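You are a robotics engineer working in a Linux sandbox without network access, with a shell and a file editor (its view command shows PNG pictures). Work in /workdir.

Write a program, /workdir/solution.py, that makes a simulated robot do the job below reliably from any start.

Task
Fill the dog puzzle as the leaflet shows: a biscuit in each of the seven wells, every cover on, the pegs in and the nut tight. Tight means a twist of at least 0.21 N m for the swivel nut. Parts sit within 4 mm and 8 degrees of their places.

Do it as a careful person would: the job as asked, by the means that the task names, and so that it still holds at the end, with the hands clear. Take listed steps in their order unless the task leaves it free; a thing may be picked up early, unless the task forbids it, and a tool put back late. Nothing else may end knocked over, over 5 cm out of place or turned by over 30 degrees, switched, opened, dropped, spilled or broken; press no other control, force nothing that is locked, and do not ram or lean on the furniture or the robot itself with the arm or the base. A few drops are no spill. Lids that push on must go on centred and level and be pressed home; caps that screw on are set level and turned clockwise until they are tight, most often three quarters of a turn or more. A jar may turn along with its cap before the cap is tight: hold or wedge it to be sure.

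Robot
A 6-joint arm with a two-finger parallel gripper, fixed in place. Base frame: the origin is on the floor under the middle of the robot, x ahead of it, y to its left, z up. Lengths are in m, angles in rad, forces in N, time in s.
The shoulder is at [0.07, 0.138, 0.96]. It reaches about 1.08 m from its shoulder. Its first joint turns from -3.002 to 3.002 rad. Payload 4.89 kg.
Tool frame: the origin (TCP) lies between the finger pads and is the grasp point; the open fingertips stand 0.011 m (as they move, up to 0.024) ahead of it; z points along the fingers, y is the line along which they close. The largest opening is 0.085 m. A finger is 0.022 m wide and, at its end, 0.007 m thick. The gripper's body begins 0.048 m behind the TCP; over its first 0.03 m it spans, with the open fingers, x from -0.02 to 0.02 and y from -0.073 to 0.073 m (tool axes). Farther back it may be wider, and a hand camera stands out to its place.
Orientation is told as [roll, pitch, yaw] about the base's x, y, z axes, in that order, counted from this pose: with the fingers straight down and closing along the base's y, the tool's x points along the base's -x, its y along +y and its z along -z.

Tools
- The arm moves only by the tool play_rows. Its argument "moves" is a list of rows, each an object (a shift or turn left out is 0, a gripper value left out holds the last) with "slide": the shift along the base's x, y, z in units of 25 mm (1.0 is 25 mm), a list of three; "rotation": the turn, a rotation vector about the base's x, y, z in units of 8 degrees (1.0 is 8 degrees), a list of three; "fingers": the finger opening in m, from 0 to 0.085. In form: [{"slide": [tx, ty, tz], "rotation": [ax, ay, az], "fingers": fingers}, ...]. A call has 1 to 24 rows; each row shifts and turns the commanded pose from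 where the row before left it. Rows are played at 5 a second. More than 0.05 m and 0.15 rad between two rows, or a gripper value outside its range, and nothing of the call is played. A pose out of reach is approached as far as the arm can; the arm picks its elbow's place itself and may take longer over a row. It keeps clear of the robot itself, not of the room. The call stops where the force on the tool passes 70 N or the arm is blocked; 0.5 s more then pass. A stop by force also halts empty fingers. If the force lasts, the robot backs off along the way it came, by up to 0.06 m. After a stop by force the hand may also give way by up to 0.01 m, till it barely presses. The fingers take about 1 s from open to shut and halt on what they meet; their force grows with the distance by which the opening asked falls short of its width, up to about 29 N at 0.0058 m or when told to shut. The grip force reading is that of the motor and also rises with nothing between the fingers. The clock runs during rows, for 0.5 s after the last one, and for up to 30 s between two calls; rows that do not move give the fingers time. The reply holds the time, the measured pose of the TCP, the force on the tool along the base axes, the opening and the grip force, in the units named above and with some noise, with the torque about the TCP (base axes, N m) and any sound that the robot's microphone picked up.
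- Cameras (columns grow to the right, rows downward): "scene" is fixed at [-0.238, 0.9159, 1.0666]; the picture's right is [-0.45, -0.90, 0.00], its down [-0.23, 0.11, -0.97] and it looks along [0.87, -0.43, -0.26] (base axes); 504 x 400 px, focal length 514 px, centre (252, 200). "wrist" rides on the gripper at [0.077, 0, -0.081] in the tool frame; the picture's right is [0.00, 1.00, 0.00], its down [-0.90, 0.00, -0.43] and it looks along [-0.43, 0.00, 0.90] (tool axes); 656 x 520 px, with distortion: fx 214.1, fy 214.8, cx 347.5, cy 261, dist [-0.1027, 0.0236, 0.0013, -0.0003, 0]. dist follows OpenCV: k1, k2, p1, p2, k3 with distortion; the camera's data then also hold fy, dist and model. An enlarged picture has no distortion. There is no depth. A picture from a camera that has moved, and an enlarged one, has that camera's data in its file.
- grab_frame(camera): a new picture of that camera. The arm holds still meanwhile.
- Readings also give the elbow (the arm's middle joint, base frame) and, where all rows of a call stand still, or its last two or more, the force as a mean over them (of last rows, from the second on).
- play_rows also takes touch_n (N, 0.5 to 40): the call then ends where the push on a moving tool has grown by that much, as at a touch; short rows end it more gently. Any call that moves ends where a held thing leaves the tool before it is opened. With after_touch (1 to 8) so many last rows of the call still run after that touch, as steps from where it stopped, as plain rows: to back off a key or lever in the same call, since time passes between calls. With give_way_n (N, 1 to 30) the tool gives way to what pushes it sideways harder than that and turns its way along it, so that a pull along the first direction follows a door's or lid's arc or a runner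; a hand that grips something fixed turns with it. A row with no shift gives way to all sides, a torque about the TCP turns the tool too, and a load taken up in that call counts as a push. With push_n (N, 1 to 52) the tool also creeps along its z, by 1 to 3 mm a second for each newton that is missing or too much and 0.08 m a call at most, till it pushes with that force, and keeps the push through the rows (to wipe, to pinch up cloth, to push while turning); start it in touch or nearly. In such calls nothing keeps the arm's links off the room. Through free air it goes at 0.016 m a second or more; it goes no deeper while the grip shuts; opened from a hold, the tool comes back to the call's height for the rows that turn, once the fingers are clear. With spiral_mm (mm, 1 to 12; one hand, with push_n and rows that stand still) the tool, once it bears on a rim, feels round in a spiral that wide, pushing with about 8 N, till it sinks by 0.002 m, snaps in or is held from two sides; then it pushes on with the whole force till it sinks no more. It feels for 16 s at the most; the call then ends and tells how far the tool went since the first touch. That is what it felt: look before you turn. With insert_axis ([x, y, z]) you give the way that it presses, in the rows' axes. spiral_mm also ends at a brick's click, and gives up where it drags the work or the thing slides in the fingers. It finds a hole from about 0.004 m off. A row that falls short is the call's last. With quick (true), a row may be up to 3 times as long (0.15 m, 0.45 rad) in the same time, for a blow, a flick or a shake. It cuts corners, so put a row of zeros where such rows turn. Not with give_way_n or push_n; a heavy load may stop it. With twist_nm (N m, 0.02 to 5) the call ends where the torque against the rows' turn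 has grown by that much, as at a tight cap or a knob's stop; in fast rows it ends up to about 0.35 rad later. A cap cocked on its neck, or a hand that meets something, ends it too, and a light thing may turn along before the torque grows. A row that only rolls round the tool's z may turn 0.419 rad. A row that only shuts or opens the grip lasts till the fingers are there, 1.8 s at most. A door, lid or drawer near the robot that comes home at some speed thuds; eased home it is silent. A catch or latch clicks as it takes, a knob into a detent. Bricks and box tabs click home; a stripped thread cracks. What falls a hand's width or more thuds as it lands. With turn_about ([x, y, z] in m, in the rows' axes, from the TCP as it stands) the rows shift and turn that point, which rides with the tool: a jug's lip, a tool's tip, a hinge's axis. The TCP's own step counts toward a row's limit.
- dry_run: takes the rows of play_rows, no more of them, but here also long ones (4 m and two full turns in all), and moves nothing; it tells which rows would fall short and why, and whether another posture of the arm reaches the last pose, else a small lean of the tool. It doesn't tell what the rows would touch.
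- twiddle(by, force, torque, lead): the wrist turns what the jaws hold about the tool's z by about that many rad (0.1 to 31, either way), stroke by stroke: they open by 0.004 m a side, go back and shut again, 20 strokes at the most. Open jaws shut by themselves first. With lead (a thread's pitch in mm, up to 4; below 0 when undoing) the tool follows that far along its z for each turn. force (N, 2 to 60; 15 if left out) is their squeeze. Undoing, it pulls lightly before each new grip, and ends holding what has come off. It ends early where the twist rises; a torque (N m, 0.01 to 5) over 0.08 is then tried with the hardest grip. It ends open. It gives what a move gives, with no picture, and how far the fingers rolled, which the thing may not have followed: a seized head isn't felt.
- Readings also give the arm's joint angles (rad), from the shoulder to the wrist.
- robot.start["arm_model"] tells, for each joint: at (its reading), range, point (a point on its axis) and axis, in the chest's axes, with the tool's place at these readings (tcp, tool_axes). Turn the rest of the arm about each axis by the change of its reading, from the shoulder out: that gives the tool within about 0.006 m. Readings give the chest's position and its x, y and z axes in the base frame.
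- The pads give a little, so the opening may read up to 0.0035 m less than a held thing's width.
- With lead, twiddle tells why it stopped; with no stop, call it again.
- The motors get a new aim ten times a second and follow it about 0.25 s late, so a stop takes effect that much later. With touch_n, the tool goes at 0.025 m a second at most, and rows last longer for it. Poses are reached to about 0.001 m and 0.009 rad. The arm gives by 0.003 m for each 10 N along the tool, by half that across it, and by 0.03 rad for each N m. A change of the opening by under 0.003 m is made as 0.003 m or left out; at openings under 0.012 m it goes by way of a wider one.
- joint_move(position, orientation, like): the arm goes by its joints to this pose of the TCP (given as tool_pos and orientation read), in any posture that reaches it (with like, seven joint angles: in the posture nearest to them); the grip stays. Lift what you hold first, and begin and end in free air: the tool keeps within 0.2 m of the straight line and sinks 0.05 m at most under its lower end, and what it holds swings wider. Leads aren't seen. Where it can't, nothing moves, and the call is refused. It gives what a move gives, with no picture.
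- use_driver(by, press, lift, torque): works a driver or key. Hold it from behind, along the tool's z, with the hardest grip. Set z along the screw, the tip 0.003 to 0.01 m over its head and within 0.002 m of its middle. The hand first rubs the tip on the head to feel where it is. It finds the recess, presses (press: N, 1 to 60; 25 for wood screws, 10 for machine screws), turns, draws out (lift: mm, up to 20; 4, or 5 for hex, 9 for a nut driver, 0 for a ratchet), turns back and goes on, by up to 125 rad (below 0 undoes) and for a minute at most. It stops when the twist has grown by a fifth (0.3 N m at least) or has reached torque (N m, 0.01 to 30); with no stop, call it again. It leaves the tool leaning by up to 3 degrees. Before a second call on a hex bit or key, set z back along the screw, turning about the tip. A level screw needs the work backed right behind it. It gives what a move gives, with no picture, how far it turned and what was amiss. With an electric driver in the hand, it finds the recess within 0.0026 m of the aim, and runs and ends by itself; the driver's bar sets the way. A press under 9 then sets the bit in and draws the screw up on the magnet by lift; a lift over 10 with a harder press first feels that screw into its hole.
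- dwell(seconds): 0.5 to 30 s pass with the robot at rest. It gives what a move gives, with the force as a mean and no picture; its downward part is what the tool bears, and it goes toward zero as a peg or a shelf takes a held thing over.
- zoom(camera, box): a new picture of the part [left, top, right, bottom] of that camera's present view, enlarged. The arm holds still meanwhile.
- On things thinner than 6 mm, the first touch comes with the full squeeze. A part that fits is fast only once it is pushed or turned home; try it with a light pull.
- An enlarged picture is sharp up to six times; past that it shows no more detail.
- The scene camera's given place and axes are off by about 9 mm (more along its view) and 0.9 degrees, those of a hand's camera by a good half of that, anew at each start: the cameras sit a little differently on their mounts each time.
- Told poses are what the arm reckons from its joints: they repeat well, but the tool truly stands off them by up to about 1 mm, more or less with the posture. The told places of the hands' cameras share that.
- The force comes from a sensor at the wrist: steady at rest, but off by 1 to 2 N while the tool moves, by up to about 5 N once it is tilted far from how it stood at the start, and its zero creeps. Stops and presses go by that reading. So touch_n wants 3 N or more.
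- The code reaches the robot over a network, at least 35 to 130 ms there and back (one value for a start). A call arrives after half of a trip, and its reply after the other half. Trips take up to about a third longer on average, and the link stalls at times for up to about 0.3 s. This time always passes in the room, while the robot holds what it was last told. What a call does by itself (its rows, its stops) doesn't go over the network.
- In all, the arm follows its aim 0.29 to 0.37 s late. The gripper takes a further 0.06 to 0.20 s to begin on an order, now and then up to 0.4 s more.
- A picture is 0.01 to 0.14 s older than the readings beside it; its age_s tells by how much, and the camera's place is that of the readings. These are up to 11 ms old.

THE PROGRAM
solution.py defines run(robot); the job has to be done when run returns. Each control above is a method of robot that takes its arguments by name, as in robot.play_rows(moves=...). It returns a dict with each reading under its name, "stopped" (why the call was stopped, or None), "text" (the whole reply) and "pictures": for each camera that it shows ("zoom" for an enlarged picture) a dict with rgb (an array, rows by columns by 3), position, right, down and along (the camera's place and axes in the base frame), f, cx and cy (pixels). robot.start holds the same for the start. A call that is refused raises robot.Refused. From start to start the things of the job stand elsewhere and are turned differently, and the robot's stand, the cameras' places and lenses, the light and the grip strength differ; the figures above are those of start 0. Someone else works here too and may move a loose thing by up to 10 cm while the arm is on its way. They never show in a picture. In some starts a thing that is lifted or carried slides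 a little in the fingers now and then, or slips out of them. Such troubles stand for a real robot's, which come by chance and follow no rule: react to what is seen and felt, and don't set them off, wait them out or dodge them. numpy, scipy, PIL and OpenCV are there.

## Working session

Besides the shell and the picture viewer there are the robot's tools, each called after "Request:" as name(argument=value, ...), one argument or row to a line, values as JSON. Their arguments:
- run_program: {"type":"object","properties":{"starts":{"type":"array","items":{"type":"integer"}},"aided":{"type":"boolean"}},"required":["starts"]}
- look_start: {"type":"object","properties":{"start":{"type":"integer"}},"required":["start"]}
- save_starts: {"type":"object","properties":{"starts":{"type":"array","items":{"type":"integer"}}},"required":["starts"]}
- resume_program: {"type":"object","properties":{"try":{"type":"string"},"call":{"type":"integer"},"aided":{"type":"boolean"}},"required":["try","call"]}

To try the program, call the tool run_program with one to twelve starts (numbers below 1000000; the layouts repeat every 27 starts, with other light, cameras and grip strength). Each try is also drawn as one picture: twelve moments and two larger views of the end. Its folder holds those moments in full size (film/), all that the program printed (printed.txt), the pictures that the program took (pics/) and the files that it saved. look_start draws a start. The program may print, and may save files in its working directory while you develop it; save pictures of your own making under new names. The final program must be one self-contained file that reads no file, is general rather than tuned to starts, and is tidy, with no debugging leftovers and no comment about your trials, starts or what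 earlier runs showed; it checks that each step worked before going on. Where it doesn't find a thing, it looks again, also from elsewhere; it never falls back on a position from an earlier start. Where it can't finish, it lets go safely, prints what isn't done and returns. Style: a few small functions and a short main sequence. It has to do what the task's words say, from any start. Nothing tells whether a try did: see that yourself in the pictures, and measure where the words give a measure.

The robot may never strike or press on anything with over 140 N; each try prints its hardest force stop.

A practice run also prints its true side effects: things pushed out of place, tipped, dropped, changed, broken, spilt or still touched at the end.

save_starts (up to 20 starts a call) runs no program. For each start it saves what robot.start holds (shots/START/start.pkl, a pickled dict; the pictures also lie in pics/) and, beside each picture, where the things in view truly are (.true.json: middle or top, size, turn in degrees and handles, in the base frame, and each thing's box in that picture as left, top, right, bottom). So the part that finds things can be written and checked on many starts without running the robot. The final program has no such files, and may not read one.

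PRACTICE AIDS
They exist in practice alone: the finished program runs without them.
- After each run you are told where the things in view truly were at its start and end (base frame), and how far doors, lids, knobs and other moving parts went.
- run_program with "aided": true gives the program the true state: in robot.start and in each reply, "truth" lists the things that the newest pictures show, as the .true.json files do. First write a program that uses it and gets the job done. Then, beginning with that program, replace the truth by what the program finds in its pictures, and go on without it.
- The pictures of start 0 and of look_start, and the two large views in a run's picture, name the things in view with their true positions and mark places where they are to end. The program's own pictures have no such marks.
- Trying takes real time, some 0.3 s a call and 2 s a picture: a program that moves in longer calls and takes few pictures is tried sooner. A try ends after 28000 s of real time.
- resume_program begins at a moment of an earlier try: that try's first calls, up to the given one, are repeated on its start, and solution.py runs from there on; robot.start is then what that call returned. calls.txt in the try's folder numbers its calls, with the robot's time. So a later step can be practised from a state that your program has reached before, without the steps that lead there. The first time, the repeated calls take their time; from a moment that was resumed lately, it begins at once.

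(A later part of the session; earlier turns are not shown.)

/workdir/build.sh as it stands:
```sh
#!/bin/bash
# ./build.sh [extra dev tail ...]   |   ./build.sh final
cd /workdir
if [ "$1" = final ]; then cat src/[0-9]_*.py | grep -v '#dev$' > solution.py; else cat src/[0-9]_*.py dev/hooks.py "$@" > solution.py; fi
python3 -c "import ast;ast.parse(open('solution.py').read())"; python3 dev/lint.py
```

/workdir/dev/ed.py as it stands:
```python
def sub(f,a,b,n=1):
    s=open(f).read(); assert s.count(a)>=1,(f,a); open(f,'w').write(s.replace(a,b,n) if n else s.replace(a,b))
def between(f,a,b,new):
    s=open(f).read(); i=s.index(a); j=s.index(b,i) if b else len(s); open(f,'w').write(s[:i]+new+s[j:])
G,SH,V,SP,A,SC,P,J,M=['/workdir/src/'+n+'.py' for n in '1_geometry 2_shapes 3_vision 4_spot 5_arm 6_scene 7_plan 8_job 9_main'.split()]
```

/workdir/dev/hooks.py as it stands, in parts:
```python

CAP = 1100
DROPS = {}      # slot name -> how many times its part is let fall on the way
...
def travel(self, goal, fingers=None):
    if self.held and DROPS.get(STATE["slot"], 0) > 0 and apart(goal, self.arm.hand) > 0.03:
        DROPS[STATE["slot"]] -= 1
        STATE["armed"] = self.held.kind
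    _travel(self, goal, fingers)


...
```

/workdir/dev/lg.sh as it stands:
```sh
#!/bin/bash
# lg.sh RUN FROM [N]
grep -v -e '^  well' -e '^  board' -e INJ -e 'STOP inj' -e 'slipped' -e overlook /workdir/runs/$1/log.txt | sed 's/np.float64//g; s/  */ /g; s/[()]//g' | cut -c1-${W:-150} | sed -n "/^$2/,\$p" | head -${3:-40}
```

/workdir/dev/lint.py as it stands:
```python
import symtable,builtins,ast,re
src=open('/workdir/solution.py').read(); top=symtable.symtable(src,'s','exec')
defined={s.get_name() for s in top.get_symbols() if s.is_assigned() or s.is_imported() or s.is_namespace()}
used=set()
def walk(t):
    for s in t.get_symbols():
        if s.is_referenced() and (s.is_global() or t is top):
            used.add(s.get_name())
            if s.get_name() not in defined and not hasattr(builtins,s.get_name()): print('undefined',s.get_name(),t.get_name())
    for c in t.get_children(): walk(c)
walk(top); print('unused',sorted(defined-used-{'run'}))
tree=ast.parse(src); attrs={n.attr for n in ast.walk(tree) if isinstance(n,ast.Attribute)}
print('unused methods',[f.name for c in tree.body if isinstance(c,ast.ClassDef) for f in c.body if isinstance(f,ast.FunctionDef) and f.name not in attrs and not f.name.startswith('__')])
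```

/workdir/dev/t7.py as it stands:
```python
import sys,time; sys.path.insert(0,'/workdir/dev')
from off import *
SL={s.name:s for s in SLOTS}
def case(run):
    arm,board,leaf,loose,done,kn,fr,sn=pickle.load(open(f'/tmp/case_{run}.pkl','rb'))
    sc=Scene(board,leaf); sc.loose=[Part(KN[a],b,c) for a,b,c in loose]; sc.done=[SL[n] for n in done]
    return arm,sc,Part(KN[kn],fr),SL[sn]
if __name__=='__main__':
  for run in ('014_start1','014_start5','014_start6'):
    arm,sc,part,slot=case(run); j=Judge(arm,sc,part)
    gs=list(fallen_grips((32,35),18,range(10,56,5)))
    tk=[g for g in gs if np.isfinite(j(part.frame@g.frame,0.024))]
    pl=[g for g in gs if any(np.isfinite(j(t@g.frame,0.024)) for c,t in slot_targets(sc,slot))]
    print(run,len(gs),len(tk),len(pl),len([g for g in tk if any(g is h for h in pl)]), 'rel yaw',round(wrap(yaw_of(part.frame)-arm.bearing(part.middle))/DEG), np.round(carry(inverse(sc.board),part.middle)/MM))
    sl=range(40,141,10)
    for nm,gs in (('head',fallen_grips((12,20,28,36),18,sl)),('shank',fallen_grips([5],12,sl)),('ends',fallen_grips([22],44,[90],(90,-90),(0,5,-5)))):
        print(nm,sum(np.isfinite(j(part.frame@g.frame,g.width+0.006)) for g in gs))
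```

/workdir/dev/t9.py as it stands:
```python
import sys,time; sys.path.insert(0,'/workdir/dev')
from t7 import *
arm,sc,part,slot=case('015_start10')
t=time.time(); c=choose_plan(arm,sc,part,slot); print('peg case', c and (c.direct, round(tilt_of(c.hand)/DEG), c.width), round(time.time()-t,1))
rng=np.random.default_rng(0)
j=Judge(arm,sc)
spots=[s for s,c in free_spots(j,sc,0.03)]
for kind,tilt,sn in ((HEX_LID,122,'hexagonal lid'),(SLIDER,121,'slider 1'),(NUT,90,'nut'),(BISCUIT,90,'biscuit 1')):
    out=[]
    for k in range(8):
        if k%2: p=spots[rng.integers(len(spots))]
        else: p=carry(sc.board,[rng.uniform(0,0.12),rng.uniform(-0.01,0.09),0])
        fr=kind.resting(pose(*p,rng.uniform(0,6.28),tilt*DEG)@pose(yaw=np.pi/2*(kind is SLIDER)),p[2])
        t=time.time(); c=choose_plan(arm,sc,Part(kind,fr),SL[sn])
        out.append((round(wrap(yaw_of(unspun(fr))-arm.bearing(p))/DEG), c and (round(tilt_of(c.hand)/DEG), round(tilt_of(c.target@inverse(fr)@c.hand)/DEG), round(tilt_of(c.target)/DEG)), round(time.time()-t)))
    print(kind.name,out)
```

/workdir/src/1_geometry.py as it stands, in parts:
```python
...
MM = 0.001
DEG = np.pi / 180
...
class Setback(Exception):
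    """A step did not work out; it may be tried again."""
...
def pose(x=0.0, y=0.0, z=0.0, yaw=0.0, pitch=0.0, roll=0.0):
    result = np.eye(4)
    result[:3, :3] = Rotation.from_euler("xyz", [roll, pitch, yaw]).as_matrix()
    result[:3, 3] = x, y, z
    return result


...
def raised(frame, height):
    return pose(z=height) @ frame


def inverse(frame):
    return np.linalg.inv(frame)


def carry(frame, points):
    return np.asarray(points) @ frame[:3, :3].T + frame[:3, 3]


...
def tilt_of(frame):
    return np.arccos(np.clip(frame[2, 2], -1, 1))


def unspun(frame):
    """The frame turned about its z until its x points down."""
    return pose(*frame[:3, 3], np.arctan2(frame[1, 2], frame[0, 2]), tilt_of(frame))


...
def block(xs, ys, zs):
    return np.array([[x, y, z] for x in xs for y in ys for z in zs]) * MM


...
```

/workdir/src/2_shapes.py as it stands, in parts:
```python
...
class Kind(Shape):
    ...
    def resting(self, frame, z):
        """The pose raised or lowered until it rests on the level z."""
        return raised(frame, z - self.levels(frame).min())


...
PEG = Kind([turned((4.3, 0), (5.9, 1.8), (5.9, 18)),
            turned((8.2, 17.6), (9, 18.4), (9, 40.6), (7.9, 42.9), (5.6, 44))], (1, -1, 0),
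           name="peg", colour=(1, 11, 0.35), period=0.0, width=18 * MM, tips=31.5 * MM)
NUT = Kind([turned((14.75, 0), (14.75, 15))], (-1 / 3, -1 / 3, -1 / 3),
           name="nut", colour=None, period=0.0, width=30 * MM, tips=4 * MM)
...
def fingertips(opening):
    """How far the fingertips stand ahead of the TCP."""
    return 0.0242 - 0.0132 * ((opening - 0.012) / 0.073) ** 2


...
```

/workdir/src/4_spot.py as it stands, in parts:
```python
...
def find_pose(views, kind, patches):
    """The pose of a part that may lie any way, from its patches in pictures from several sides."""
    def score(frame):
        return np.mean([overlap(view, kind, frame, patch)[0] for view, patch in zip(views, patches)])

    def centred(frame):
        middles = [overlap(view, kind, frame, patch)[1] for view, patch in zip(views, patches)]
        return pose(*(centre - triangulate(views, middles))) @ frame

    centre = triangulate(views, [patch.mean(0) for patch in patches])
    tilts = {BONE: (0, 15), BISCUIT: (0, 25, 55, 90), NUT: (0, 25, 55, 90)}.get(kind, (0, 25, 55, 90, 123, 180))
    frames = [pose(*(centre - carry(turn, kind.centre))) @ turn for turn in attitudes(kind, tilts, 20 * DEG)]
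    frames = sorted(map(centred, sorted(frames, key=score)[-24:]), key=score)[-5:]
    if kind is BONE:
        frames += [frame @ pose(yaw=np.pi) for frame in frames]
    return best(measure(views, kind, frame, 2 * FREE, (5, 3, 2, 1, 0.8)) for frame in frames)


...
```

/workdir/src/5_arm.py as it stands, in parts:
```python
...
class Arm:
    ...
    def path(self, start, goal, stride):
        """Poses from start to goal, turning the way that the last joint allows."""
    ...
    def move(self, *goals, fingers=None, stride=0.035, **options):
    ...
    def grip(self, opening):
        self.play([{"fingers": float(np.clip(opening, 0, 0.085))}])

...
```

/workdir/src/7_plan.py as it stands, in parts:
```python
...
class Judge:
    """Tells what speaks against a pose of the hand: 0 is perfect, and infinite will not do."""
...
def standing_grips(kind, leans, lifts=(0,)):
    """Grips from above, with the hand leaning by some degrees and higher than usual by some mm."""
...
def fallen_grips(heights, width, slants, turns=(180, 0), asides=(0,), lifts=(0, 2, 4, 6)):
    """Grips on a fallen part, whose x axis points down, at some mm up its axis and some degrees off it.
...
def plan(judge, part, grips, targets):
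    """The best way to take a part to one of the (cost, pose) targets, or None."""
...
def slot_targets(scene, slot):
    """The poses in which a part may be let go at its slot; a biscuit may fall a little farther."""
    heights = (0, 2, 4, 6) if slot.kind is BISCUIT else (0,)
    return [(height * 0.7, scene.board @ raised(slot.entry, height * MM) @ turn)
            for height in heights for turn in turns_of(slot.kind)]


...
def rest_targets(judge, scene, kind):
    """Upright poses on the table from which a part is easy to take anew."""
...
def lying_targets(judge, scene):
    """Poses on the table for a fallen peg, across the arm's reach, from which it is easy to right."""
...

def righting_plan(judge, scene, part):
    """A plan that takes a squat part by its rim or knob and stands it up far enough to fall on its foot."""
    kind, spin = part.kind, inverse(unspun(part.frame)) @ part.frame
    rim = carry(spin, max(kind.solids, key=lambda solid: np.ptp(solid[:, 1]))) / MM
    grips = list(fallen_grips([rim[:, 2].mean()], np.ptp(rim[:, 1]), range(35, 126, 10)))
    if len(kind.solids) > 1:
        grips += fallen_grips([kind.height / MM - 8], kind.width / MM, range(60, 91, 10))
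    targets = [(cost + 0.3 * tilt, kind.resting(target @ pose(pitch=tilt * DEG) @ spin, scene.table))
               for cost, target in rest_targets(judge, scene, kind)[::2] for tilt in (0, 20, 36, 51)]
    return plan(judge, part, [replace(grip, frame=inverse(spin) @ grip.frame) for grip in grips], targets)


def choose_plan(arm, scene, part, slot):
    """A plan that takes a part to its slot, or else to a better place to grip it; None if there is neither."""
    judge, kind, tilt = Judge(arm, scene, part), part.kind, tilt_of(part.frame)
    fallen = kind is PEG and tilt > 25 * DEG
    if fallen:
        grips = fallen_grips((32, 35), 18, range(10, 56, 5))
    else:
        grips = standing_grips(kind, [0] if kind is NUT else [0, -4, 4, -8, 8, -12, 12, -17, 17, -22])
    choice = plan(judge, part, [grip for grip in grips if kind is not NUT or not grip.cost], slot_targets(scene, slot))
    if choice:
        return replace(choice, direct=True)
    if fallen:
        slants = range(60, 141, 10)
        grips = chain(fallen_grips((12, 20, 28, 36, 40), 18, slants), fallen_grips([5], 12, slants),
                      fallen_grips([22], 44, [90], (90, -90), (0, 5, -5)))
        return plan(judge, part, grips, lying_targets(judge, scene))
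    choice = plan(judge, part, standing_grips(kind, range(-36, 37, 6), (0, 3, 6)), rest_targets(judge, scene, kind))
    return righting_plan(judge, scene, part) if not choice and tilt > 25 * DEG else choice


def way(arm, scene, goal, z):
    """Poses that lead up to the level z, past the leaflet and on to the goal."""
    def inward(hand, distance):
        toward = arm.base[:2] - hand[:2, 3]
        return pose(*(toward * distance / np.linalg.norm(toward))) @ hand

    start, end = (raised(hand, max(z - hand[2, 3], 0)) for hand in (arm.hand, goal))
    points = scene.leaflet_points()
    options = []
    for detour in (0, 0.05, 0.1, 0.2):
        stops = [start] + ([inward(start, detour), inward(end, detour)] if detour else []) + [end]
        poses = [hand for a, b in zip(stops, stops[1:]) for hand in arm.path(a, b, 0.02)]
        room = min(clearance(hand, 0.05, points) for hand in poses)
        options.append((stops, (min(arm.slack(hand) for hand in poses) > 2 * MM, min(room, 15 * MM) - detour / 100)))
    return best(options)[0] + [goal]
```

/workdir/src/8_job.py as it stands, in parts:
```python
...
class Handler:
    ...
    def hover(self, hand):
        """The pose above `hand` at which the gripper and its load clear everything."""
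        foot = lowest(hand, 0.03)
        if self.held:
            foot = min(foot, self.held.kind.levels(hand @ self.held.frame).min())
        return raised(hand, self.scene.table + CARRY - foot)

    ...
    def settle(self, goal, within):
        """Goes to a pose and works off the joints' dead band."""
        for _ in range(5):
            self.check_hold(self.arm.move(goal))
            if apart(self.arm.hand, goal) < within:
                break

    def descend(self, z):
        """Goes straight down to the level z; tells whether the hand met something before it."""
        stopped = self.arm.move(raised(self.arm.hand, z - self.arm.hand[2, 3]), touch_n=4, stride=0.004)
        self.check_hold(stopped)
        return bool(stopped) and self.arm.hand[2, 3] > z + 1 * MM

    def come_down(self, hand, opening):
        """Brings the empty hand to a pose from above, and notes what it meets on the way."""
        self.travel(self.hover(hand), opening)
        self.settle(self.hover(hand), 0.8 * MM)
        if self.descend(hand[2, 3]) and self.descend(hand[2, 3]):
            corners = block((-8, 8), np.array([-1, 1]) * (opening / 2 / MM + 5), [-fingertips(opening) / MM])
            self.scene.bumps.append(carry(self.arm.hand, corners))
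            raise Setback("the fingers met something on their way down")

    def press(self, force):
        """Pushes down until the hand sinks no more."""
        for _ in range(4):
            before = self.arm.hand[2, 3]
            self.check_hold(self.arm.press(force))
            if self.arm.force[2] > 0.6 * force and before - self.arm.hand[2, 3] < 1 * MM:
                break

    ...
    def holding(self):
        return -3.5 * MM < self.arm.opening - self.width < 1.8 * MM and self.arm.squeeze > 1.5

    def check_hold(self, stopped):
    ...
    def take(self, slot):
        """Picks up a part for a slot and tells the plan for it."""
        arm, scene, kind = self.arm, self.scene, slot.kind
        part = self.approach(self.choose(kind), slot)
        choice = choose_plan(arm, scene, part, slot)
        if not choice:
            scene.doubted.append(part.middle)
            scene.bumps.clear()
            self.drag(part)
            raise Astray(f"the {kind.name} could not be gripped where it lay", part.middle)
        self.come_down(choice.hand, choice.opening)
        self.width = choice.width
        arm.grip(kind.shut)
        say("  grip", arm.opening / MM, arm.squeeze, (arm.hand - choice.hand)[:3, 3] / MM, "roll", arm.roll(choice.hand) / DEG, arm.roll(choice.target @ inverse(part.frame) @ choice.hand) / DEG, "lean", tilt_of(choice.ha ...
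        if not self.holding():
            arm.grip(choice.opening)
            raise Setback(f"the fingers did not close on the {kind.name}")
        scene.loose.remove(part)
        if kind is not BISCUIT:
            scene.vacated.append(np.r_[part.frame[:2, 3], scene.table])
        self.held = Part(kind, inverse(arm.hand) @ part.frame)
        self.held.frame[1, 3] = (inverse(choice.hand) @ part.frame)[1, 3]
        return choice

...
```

```bash
cd /workdir; echo ---8; W=170 dev/lg.sh 016_start8 slider 34; echo ---13; W=170 dev/lg.sh 016_start13 peg 30
```

```text
---8
slider 1 82
 seen [0.8873 0.4532 0.7402] 1.28 0.98 0.95
 grip 17.5 43.8 [-0.4273 0.4511 -1.0812] roll 11.17 -32.29 lean 8. 8. True
 LOST [0.6525 0.4174 0.8545] 0. 34.2
slider 1 101
 placed slider 1 [2.61 0.05] 1.01 0.37
 search [0.96, [1.016, 0.343, 0.749], 0.97, [0.669, 0.415, 0.776]]
 seen [0.67 0.4169 0.7672] 156.23 0.94 0.49
 examined [0.6674 0.4145 0.7802] 156.95 170.33 0.82
 SETBACK the fingers met something on their way down
slider 1 131
 seen [0.668 0.4143 0.7802] 157.14 1. 0.83
 examined [0.6677 0.4144 0.7797] 156.77 169.19 0.84
 SETBACK the fingers met something on their way down
slider 1 159
 seen [1.0159 0.3448 0.7402] 160.54 0.98 0.98
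 grip 17.5 43.4 [-0.5799 -0.6453 -0.4857] roll -1.97 26.52 lean 30. 30. False
 held [ 0.2 1.07 -0.12 -0.09 -0. -0.16 0.96] [-0.09 1.14 0.35 -0.02 0.27 -0.1 0.95]
 put down [ 0. -0.47 0.5 ] [0. 1. 2.]
slider 1 189
 seen [0.8182 0.4559 0.7402] -164.53 1. 0.9
 grip 17.5 43.6 [ 0.1104 -0.5416 -0.1461] roll -6.83 6.85 lean 0. 0. False
 held [-0.43 1.18 0. 0. -0. 0.22 0.96] [-0.09 1.11 0.02 -0.48 -1.56 0.1 0.98]
 put down [ 0.6438 -0.8361 0.0995] [0.3 0.3 0.5]
slider 1 221
 seen [0.8181 0.4692 0.7402] -149.97 1. 0.99
 grip 17.5 43.6 [-0.02 0.18 0.45] roll 6.93 -7.3 lean 0. 0. False
 held [-0.4 1.18 0. -0. -0. 0.13 0.99] [-0.11 1.11 0.27 -0.45 -1.91 -0.04 0.96]
 put down [ 0.08 -0.74 -0. ] [0.3 0.6 0.3]
slider 1 250
 seen [0.8182 0.4557 0.7402] -165.23 1. 0.99
 grip 17.5 44.1 [-0.4572 -0.2154 -0.9464] roll 7.48 -7.3 lean 0. 0. False
 held [-0.44 1.18 0. -0. -0. 0.38 0.99] [-0.18 1.23 -0.47 0.39 -0. 0.54 1. ]
 put down [-0.4996 0.1062 -0.1016] [0.1 0.2 0.6]
---13
peg 1 211
 seen [0.5841 0.2123 0.7392] -0. 0.92 0.92
 grip 17.5 26.3 [ 0.18 -0.11 0. ] roll 6.44 17.71 lean 4. 4. True
 LOST [0.5907 0.3101 0.8705] 0. 19.3
peg 1 230
 placed peg 1 [-0.9 -2.95] -0. 0.18
 placed peg 3 [-2.51 1.78] 0. 0.33
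 search [0.92, [0.819, 0.403, 0.766], 0.93, [0.546, 0.22, 0.755], 0.92, [0.735, 0.124, 0.766]]
 seen [0.5736 0.218 0.7479] 180. 0.83 0.25
 examined [0.5734 0.2146 0.7482] 171.7 90.78 0.95
 grip 17.5 26.9 [-0.4078 -0.168 0.6781] roll -18.09 -90.25 lean 0.78 0. False
 held [-0. 0.46 0.01 0. -0. -0. 1. ] [ 0.33 0.39 -0.17 0. -0.56 -0.24 1. ]
 put down [ 0.7451 -0.3864 -0.402 ] [ 0.2 -0.3 1.2]
peg 1 280
 seen [0.2743 0.6788 0.7418] 153.67 1. 0.85
 examined [0.2735 0.676 0.7483] 153.1 91.57 0.96
 grip 17.5 27. [-0.1516 0.2152 0.2206] roll 88.64 89.75 lean 1.57 0. False
 held [ 0.01 0.2 -1.43 -0. -0. 0. 0.73] [-0.87 0.08 -1.65 -0.01 -1.97 0.74 1. ]
 put down [ 0.8 -1.51 -0.98] [ 0.8 -1.3 0.7]
peg 1 324
 seen [0.2735 0.6773 0.7436] 153.67 1. 0.88
 examined [0.2732 0.6755 0.748 ] 153.47 90.61 1.
 grip 17.5 27.3 [0.02 0.19 0.23] roll 89.37 89.75 lean 0.61 0. False
 held [-0. 0.26 -1.07 0. -0. 0. 0.99] [-0.59 0.18 -0.85 -0. -0.79 0.45 1. ]
 put down [ 1.12 -1.56 -1.73] [ 0.6 -0.4 0.2]
peg 1 367
 seen [0.2739 0.6781 0.7419] 153.67 1. 0.63
 examined [0.2743 0.6754 0.7479] 154.34 90.22 0.94
 grip 17.5 26.6 [-0.328 0.2068 0.5162] roll -89.53 -90.25 lean 0.22 0. False
 held [-0.01 0.42 0.14 0. -0. -0. 0.97] [ 0.45 0.3 0.04 0.01 -1.36 -0.54 1. ]
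```

```bash
cd /workdir; for r in 013_start0 013_start2 016_start6; do awk '/^[a-z]/{c=$1} c=="peg" && /down|press|SPIRAL|grip/' runs/$r/log.txt | sed 's/  */ /g' | cut -c1-110; done; echo ---1; W=130 dev/lg.sh 016_start1 'peg 3' 22
```

```text
 grip 17.5 29.3 [0.6334 0.1682 0.6284] roll 2.89 11.86 lean 4. True
 down [ 0.7 -0.12 -1.96] [0. 0.1 1.3]
 press [ 0.8 -0.02 -2.06] [-0.4 1. 12.2]
 grip 17.5 28.7 [-0.0135 -0.1263 -0.0521] roll 3.31 15.22 lean 4. True
 down [-0.2391 -0.192 -0.0162] [ 0.2 -0.1 1. ]
 press [-0.1391 -0.192 -0.1162] [-2.4 -1.9 13. ]
 grip 17.5 28.9 [ 0.7349 -0.3805 0.4863] roll -2.4 7.22 lean 0. True
 down [-0.1371 -0.33 0.09 ] [ 0.3 -0.3 0.5]
 press [-0.1371 -0.33 -0.01 ] [-2.1 -2.9 13.2]
 grip 17.7 28.7 [-0.4144 -0.2108 -0.4348] roll -0.46 15.98 lean 4. True
 down [-0.0041 0.3021 -0.1933] [ 0.2 -0.2 -0.1]
 press [ 0.0959 0.5021 -0.1933] [-3.1 -1.8 14.3]
 grip 17.7 28.6 [-0.3058 0.0067 -0.129 ] roll -5.14 11.87 lean 4. True
 down [-0.5372 0.1675 0.0866] [ 0.3 -0.6 -0.3]
 press [-0.4372 0.1675 0.0866] [-2.6 -3.2 13.9]
 grip 17.7 28.7 [0.0722 0.6051 0.3126] roll -7.03 3.43 lean 0. True
 down [-0.4988 0.4749 0.0933] [ 0.3 -0.4 0. ]
 press [-0.1988 0.3749 -0.2067] [-3. -3.1 14.5]
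 grip 17.6 29.8 [-0.2137 -0.2677 0.1983] roll -4.1 113.46 lean 8. 8. True
 grip 17.6 29.6 [ 0. -0.24 0.23] roll -3.75 -67.84 lean 2.97 4. True
 down [ 0. 0.48 14.3 ] [-0.1 1.3 -0.5]
 press [ 0.3 -0.22 -1.7 ] [ 1. -2.2 13.5]
 grip 17.6 30.3 [ 0.0501 0.0761 -0.6486] roll 4.35 3.55 lean 0. 0. True
 grip 17.6 30.3 [0.1215 0.5143 0.7987] roll -63.09 -90.22 lean 1.25 0. False
 put down [ 0.5123 -0.392 -0.3238] [0. 1.1 0.3]
 grip 17.6 29.6 [ 0.716 0.5752 -0.6341] roll -103. 79.52 lean 41.93 50. True
 down [-0.07 0.22 -2.68] [-0.6 0.1 1.8]
 press [ 0.43 0.42 -4.68] [-0.8 -2.4 12.9]
---1
peg 3 248
 seen [0.8462 0.0532 0.7399] -0. 0.91 0.93
 grip 17.7 26.9 [ 0.0919 0.177 -0.1753] roll 5.92 5.03 lean 0. 0. True
 LOST [0.525 0.6295 0.8711] 0. 19.3
peg 3 268
 placed peg 3 [2.81 3.34] 0. 0.18
 search [0.74, [0.789, 0.223, 0.755], 0.84, [0.532, 0.568, 0.776]]
 seen [0.5555 0.5546 0.776 ] 150. 0.84 0.29
 examined [0.554 0.552 0.7768] 144.2 90.41 0.85
 grip 17.7 27.4 [ 0.2091 -0.1208 -0.6134] roll -88.02 79.16 lean 35.41 55. True
 held [-0.31 -0.69 -0.45 0. 0. 0. 0.53] [ 1.49 1.31 -5.07 1.75 1.26 2.51 0.66]
 down [ 0.3 -0.74 14.19] [-1.7 -0.5 1.7]
 press [ 0.1 -0.24 13.89] [-2.8 -2.8 14.4]
 held [ 0.03 -0.03 0.04 0. -0. -0. 0.63] [ 0.24 -1.01 2.87 -0.77 -2.71 -1.32 0.69]
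 down [-0.91 -0.62 14.19] [-2.2 -0.7 2.1]
 SPIRAL [-1.01 2.38 12.49] [-2.9 -0.2 6.8]
 press [-1.31 2.58 12.19] [-3. -1.6 15.6]
 held [-0.54 0.04 -0.74 0. -0. 0. 0.59] [-0.14 -0.92 3.16 -0.65 -3.93 -1.27 0.66]
 down [ 0.56 0.43 11.89] [-1.8 -0.4 1.6]
 press [ 0.56 0.83 11.69] [-2.9 -2.5 14. ]
 SETBACK the peg does not go in
peg 3 358
```

View /workdir/runs/016_start10/film.png

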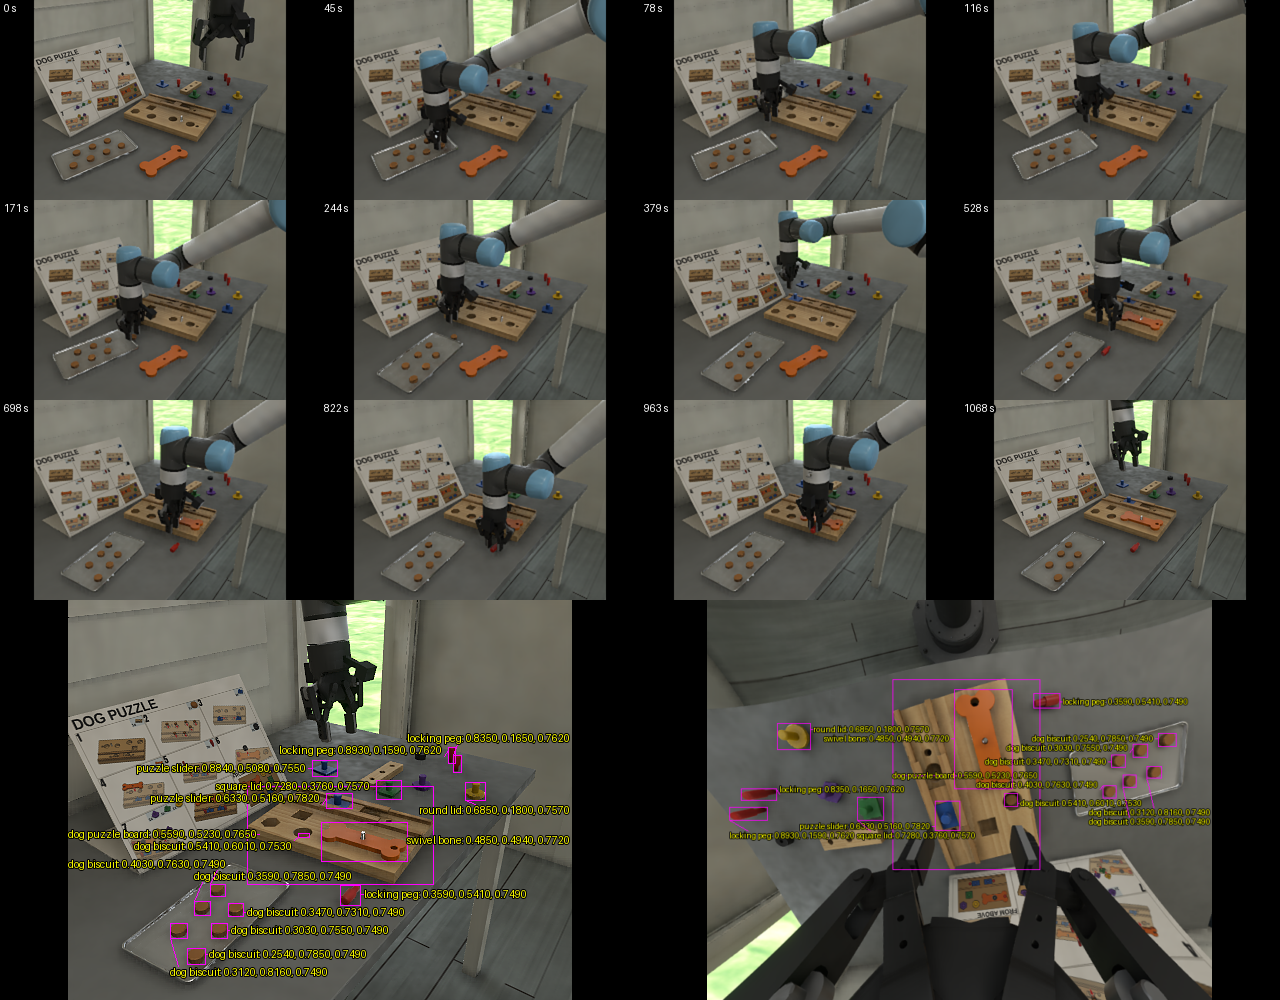

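```bash
cd /workdir; W=140 dev/lg.sh 016_start10 'biscuit 5' 48 | grep -v search; echo ---11; W=140 dev/lg.sh 016_start11 'biscuit 5' 30| grep -v search
```

```text
biscuit 5 28
 seen [0.3927 0.7208 0.7438] 0. 0.96 0.96
 grip 22.8 7.2 [ 0.1299 -0.118 0.0356] roll 4.49 -5.02 lean 0. 0. True
 LOST [0.5399 0.6021 0.8443] 20.1 0.2
biscuit 5 53
 seen [0.4441 0.6778 0.7438] 0. 0.94 0.89
 examined [0.4445 0.6786 0.7411] -3.44 3.69 0.78
 grip 22.1 4.2 [0.3 1.18 3.06] roll 6.97 -5.06 lean 3.69 0. True
 STOP stopped in row 3: the held thing left the tool; the commanded pose is now the measured one
 LOST [0.4464 0.6788 0.8332] 20.1 0.1
biscuit 5 86
 seen [0.558 0.648 0.7673] -0. 0.78 0.
 SETBACK what looked like a biscuit does not have its shape
biscuit 5 107
 seen [0.4428 0.6778 0.7438] 0. 0.94 0.89
 examined [0.443 0.6785 0.7413] 15.26 5.02 0.69
 grip 22.1 3.7 [1.04 0.87 3.46] roll -4.49 -5.07 lean 5.02 0. True
 STOP stopped in row 3: the held thing left the tool; the commanded pose is now the measured one
 LOST [0.4458 0.6797 0.8342] 20.1 0.1
biscuit 5 140
 seen [0.4408 0.6778 0.7438] -0. 0.95 0.83
 examined [0.4419 0.6788 0.7411] -131.26 0.79 0.73
 grip 22.1 3.9 [ 0.15 -0.09 3.78] roll -2. -5.09 lean 0.79 0. True
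 STOP stopped in row 3: the held thing left the tool; the commanded pose is now the measured one
 LOST [0.4415 0.6781 0.8334] 20.5 0.1
biscuit 5 174
 seen [0.4398 0.6781 0.7438] 0. 0.95 0.77
 examined [0.4401 0.679 0.7411] -20.99 1.85 0.81
 grip 22.1 4.6 [ 0.47 -0.38 3.21] roll 3.78 -5.09 lean 1.85 0. True
 STOP stopped in row 3: the held thing left the tool; the commanded pose is now the measured one
 LOST [0.4408 0.6787 0.8393] 20.5 0.
biscuit 5 210
 seen [0.4382 0.6776 0.7438] -0. 0.95 0.83
 examined [0.439 0.6786 0.7411] -89.42 3.94 0.7
 grip 22.1 5. [ 0.68 -0.08 3.4 ] roll -4.34 -5.08 lean 3.94 0. True
 STOP stopped in row 3: the held thing left the tool; the commanded pose is now the measured one
 LOST [0.4387 0.6764 0.8387] 20.5 0.1
biscuit 5 245
 seen [0.4395 0.6757 0.7438] -0. 0.94 0.85
 examined [0.4405 0.6766 0.7406] 112.15 3.04 0.72
 grip 25.1 14.3 [0.1091 0.6879 0.4543] roll 0.53 -5.08 lean 3.04 0. True
 LOST [0.541 0.6027 0.845 ] 20.8 0.1
---11
biscuit 5 28
 seen [0.6642 0.3866 0.7428] -0. 0.87 0.94
 grip 22.8 4.5 [-0.113 -0.3199 -0.0613] roll -6.84 -2.83 lean 0. 0. True
 LOST [ 0.68 -0. 0.84] 20.4 0.2
biscuit 5 54
 seen [0.6912 0.2821 0.7428] 0. 0.83 0.94
 grip 22.8 4. [-0.4489 -0.3306 -0.6613] roll 2.1 -2.86 lean 0. 0. True
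 held [-0.15 -0.1 -0. 0. 0. -0. 1. ] [ 1.31 -0.18 -1.61 -0.57 -3.52 -0. 0.98]
 down [0.15 0.76 9.72] [0. 0.5 1.3]
 held [ 0.27 0.04 -0. 0. 0. -0. 0.88] [ 0.16 0.18 -0.21 2.2 3.61 -0. 1. ]
 down [ 0.24 1.15 10.23] [0.4 0. 0.6]
 held [ 0.22 0.03 -0.01 0. 0. -0. 1. ] [-0.13 0.11 0.33 1.12 1.4 -0.02 1. ]
 down [ 0.18 0.33 10.04] [0.3 0. 1.5]
 SETBACK the biscuit does not go in
biscuit 5 92
 held [-0.04 0.01 0. 0. 0. -0. 1. ] [-0.26 0.17 0.18 2.09 1.44 -0.08 1. ]
 put down [-0.12 0.81 1.24] [0. 0.1 0.5]
 seen [0.7658 0.2347 0.7392] -0. 1. 0.96
 examined [0.7655 0.2347 0.7396] -39.5 1.78 0.94
 SETBACK the fingers met something on their way down
biscuit 5 135
 seen [0.7654 0.2345 0.7396] -39.5 1. 0.92
 examined [0.7654 0.2348 0.7398] -15.41 1.77 0.96
 grip 23.2 5.6 [-0.0796 0.4278 -0.2901] roll 81.84 -2.87 lean 1.77 0. True
 held [-0.16 -0.24 -0. -0. 0. -0. 0.86] [ 1. -0.32 -1.56 -1.58 -0.59 -0. 0.98]
 down [-0.15 0.04 9.46] [0. 0.6 1.3]
 held [ 0.62 0.27 -0. 0. 0. -0. 0.88] [ 1.4 0.48 -1.09 3.59 -0.05 0. 1. ]
 down [0.0615 0.3774 0.5005] [0. 0.3 0.5]
slider 1 183
```

```bash
cd /workdir; cat dev/show.py | head -20; python3 dev/show.py 016_start10 examine 3 0.6 0:6
```

```text
import sys; sys.path.insert(0,'/workdir/dev')
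from off import *
def overlay(v,kind,frame,r=0.8*MM):
    im=v.rgb[:,:,::-1].copy()
    pts,n,found,clear=match(v,frame,kind,r)
    for a in v.project(carry(frame,pts)): cv2.circle(im,tuple(np.round(a).astype(int)),1,(0,255,255),-1)
    return im
if __name__=='__main__':
    run,tag,cols,scale=sys.argv[1],sys.argv[2],int(sys.argv[3]),float(sys.argv[4])
    es=[e for e in entries(run) if e['tag']==tag]
    if len(sys.argv)>5: es=eval('es['+sys.argv[5]+']')
    ims=[]
    for e in es:
        v=eview(run,e); im=overlay(v,KN[e['kind']],e['frame']); cv2.putText(im,str(e['index']),(5,25),0,0.9,(0,255,255),2); ims.append(im)
    sheet(ims,cols,'/workdir/view/a.png',scale)
```

View /workdir/view/a.png

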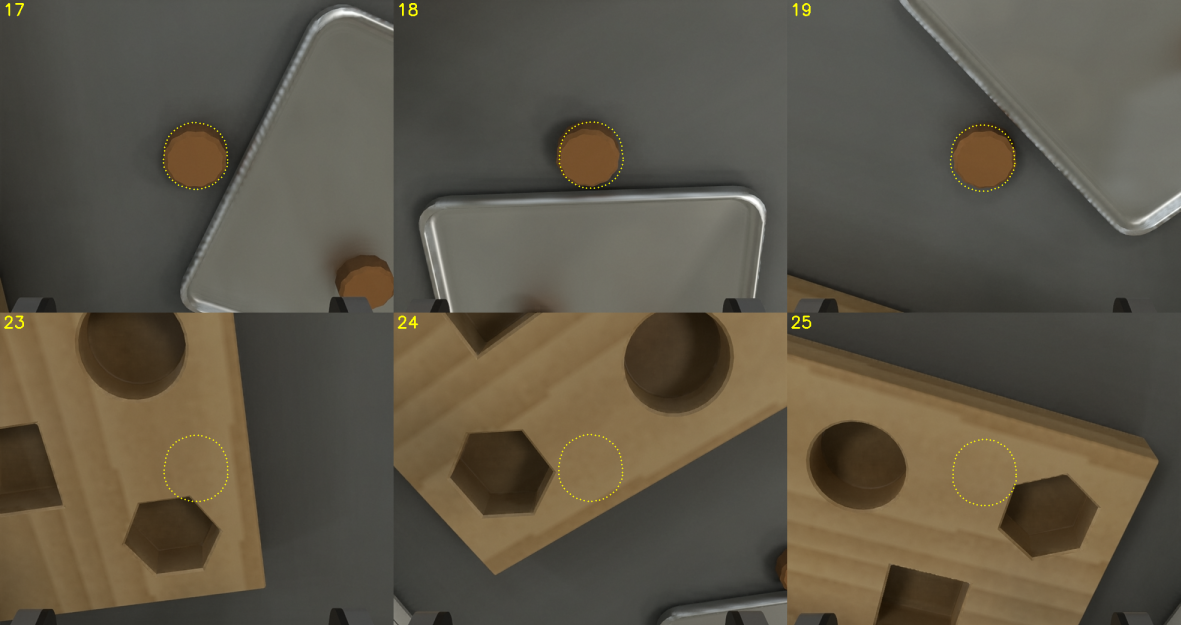

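```bash
cd /workdir; cat > /tmp/e3.py <<'E'
import sys; sys.path.insert(0,'/workdir/dev')
from ed import *
sub(SP,"(0, 25, 55, 90, 123, 180)","(0, 25, 55, 90, 123)")
between(P,"def righting_plan(","def way(",'''def righting_plan(judge, scene, part):
    """A plan that takes a squat part by its rim or knob and stands it up far enough to fall on its foot."""
    kind, spin = part.kind, inverse(unspun(part.frame)) @ part.frame
    rim = carry(spin, max(kind.solids, key=lambda solid: np.ptp(solid[:, 1]))) / MM
    grips = list(fallen_grips([rim[:, 2].mean()], np.ptp(rim[:, 1]), range(35, 126, 10)))
    if len(kind.solids) > 1:
        grips += fallen_grips([kind.height / MM - 8], kind.width / MM, range(60, 91, 10))
    targets = [(cost + 0.3 * tilt, kind.resting(target @ pose(pitch=tilt * DEG) @ spin, scene.table))
               for cost, target in rest_targets(judge, scene, kind)[::2] for tilt in (0, 20, 36, 51)]
    return plan(judge, part, [replace(grip, frame=inverse(spin) @ grip.frame) for grip in grips], targets)


def peg_plan(judge, scene, part):
    """A plan that stands a fallen peg on the table, or else lays it where that can be done."""
    slants = range(60, 141, 10)
    any_way = chain(fallen_grips((12, 20, 28, 36, 40), 18, slants), fallen_grips([5], 12, slants),
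                    fallen_grips([22], 44, [90], (90, -90), (0, 5, -5)))
    return (plan(judge, part, fallen_grips((30, 35), 18, range(10, 56, 5)), rest_targets(judge, scene, PEG))
            or plan(judge, part, any_way, lying_targets(judge, scene)))


def choose_plan(arm, scene, part, slot):
    """A plan that takes a part to its slot, or else to a better place to grip it; None if there is neither."""
    judge, kind, fallen = Judge(arm, scene, part), part.kind, tilt_of(part.frame) > 25 * DEG
    if fallen and kind is PEG:
        return peg_plan(judge, scene, part)
    grips = standing_grips(kind, [0, -4, 4, -8, 8, -12, 12, -17, 17, -22])
    choice = plan(judge, part, [grip for grip in grips if kind is not NUT or not grip.cost], slot_targets(scene, slot))
    if choice:
        return replace(choice, direct=True)
    choice = plan(judge, part, standing_grips(kind, range(-36, 37, 6), (0, 3, 6)), rest_targets(judge, scene, kind))
    return righting_plan(judge, scene, part) if fallen and not choice else choice


''')
between(J,"    def descend(","    def press(",'''    def descend(self, z):
        """Goes straight down to the level z, or until the hand feels something; tells whether it got there."""
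        self.check_hold(self.arm.move(raised(self.arm.hand, z - self.arm.hand[2, 3]), touch_n=4, stride=0.004))
        return self.arm.hand[2, 3] < z + 1.5 * MM

    def note_bump(self, opening):
        """Remembers that something is in the fingers' way here."""
        corners = block((-8, 8), np.array([-1, 1]) * (opening / 2 / MM + 4), [-fingertips(opening) / MM])
        self.scene.bumps.append(carry(self.arm.hand, corners))

    def come_down(self, hand, opening):
        """Brings the empty hand to a pose from above."""
        self.travel(self.hover(hand), opening)
        self.settle(self.hover(hand), 0.8 * MM)
        if not any(self.descend(hand[2, 3]) for _ in range(2)):
            self.note_bump(opening)
            raise Setback("the fingers met something on their way down")

''')
sub(J,"self.width < 1.8 * MM","self.width < 1.3 * MM")
sub(J,'''        if not self.holding():
            arm.grip(choice.opening)
''','''        if not self.holding():
            if arm.opening > self.width:
                self.note_bump(choice.opening)
            arm.grip(choice.opening)
''')
E
python3 /tmp/e3.py; sed -i 's/^CAP = 1100/CAP = 1800/' dev/hooks.py; ./build.sh; python3 dev/t9.py | head -1
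```

```text
unused ['_', '_note']
unused methods []
peg case (False, 11, 0.018000000000000002) 4.6
```

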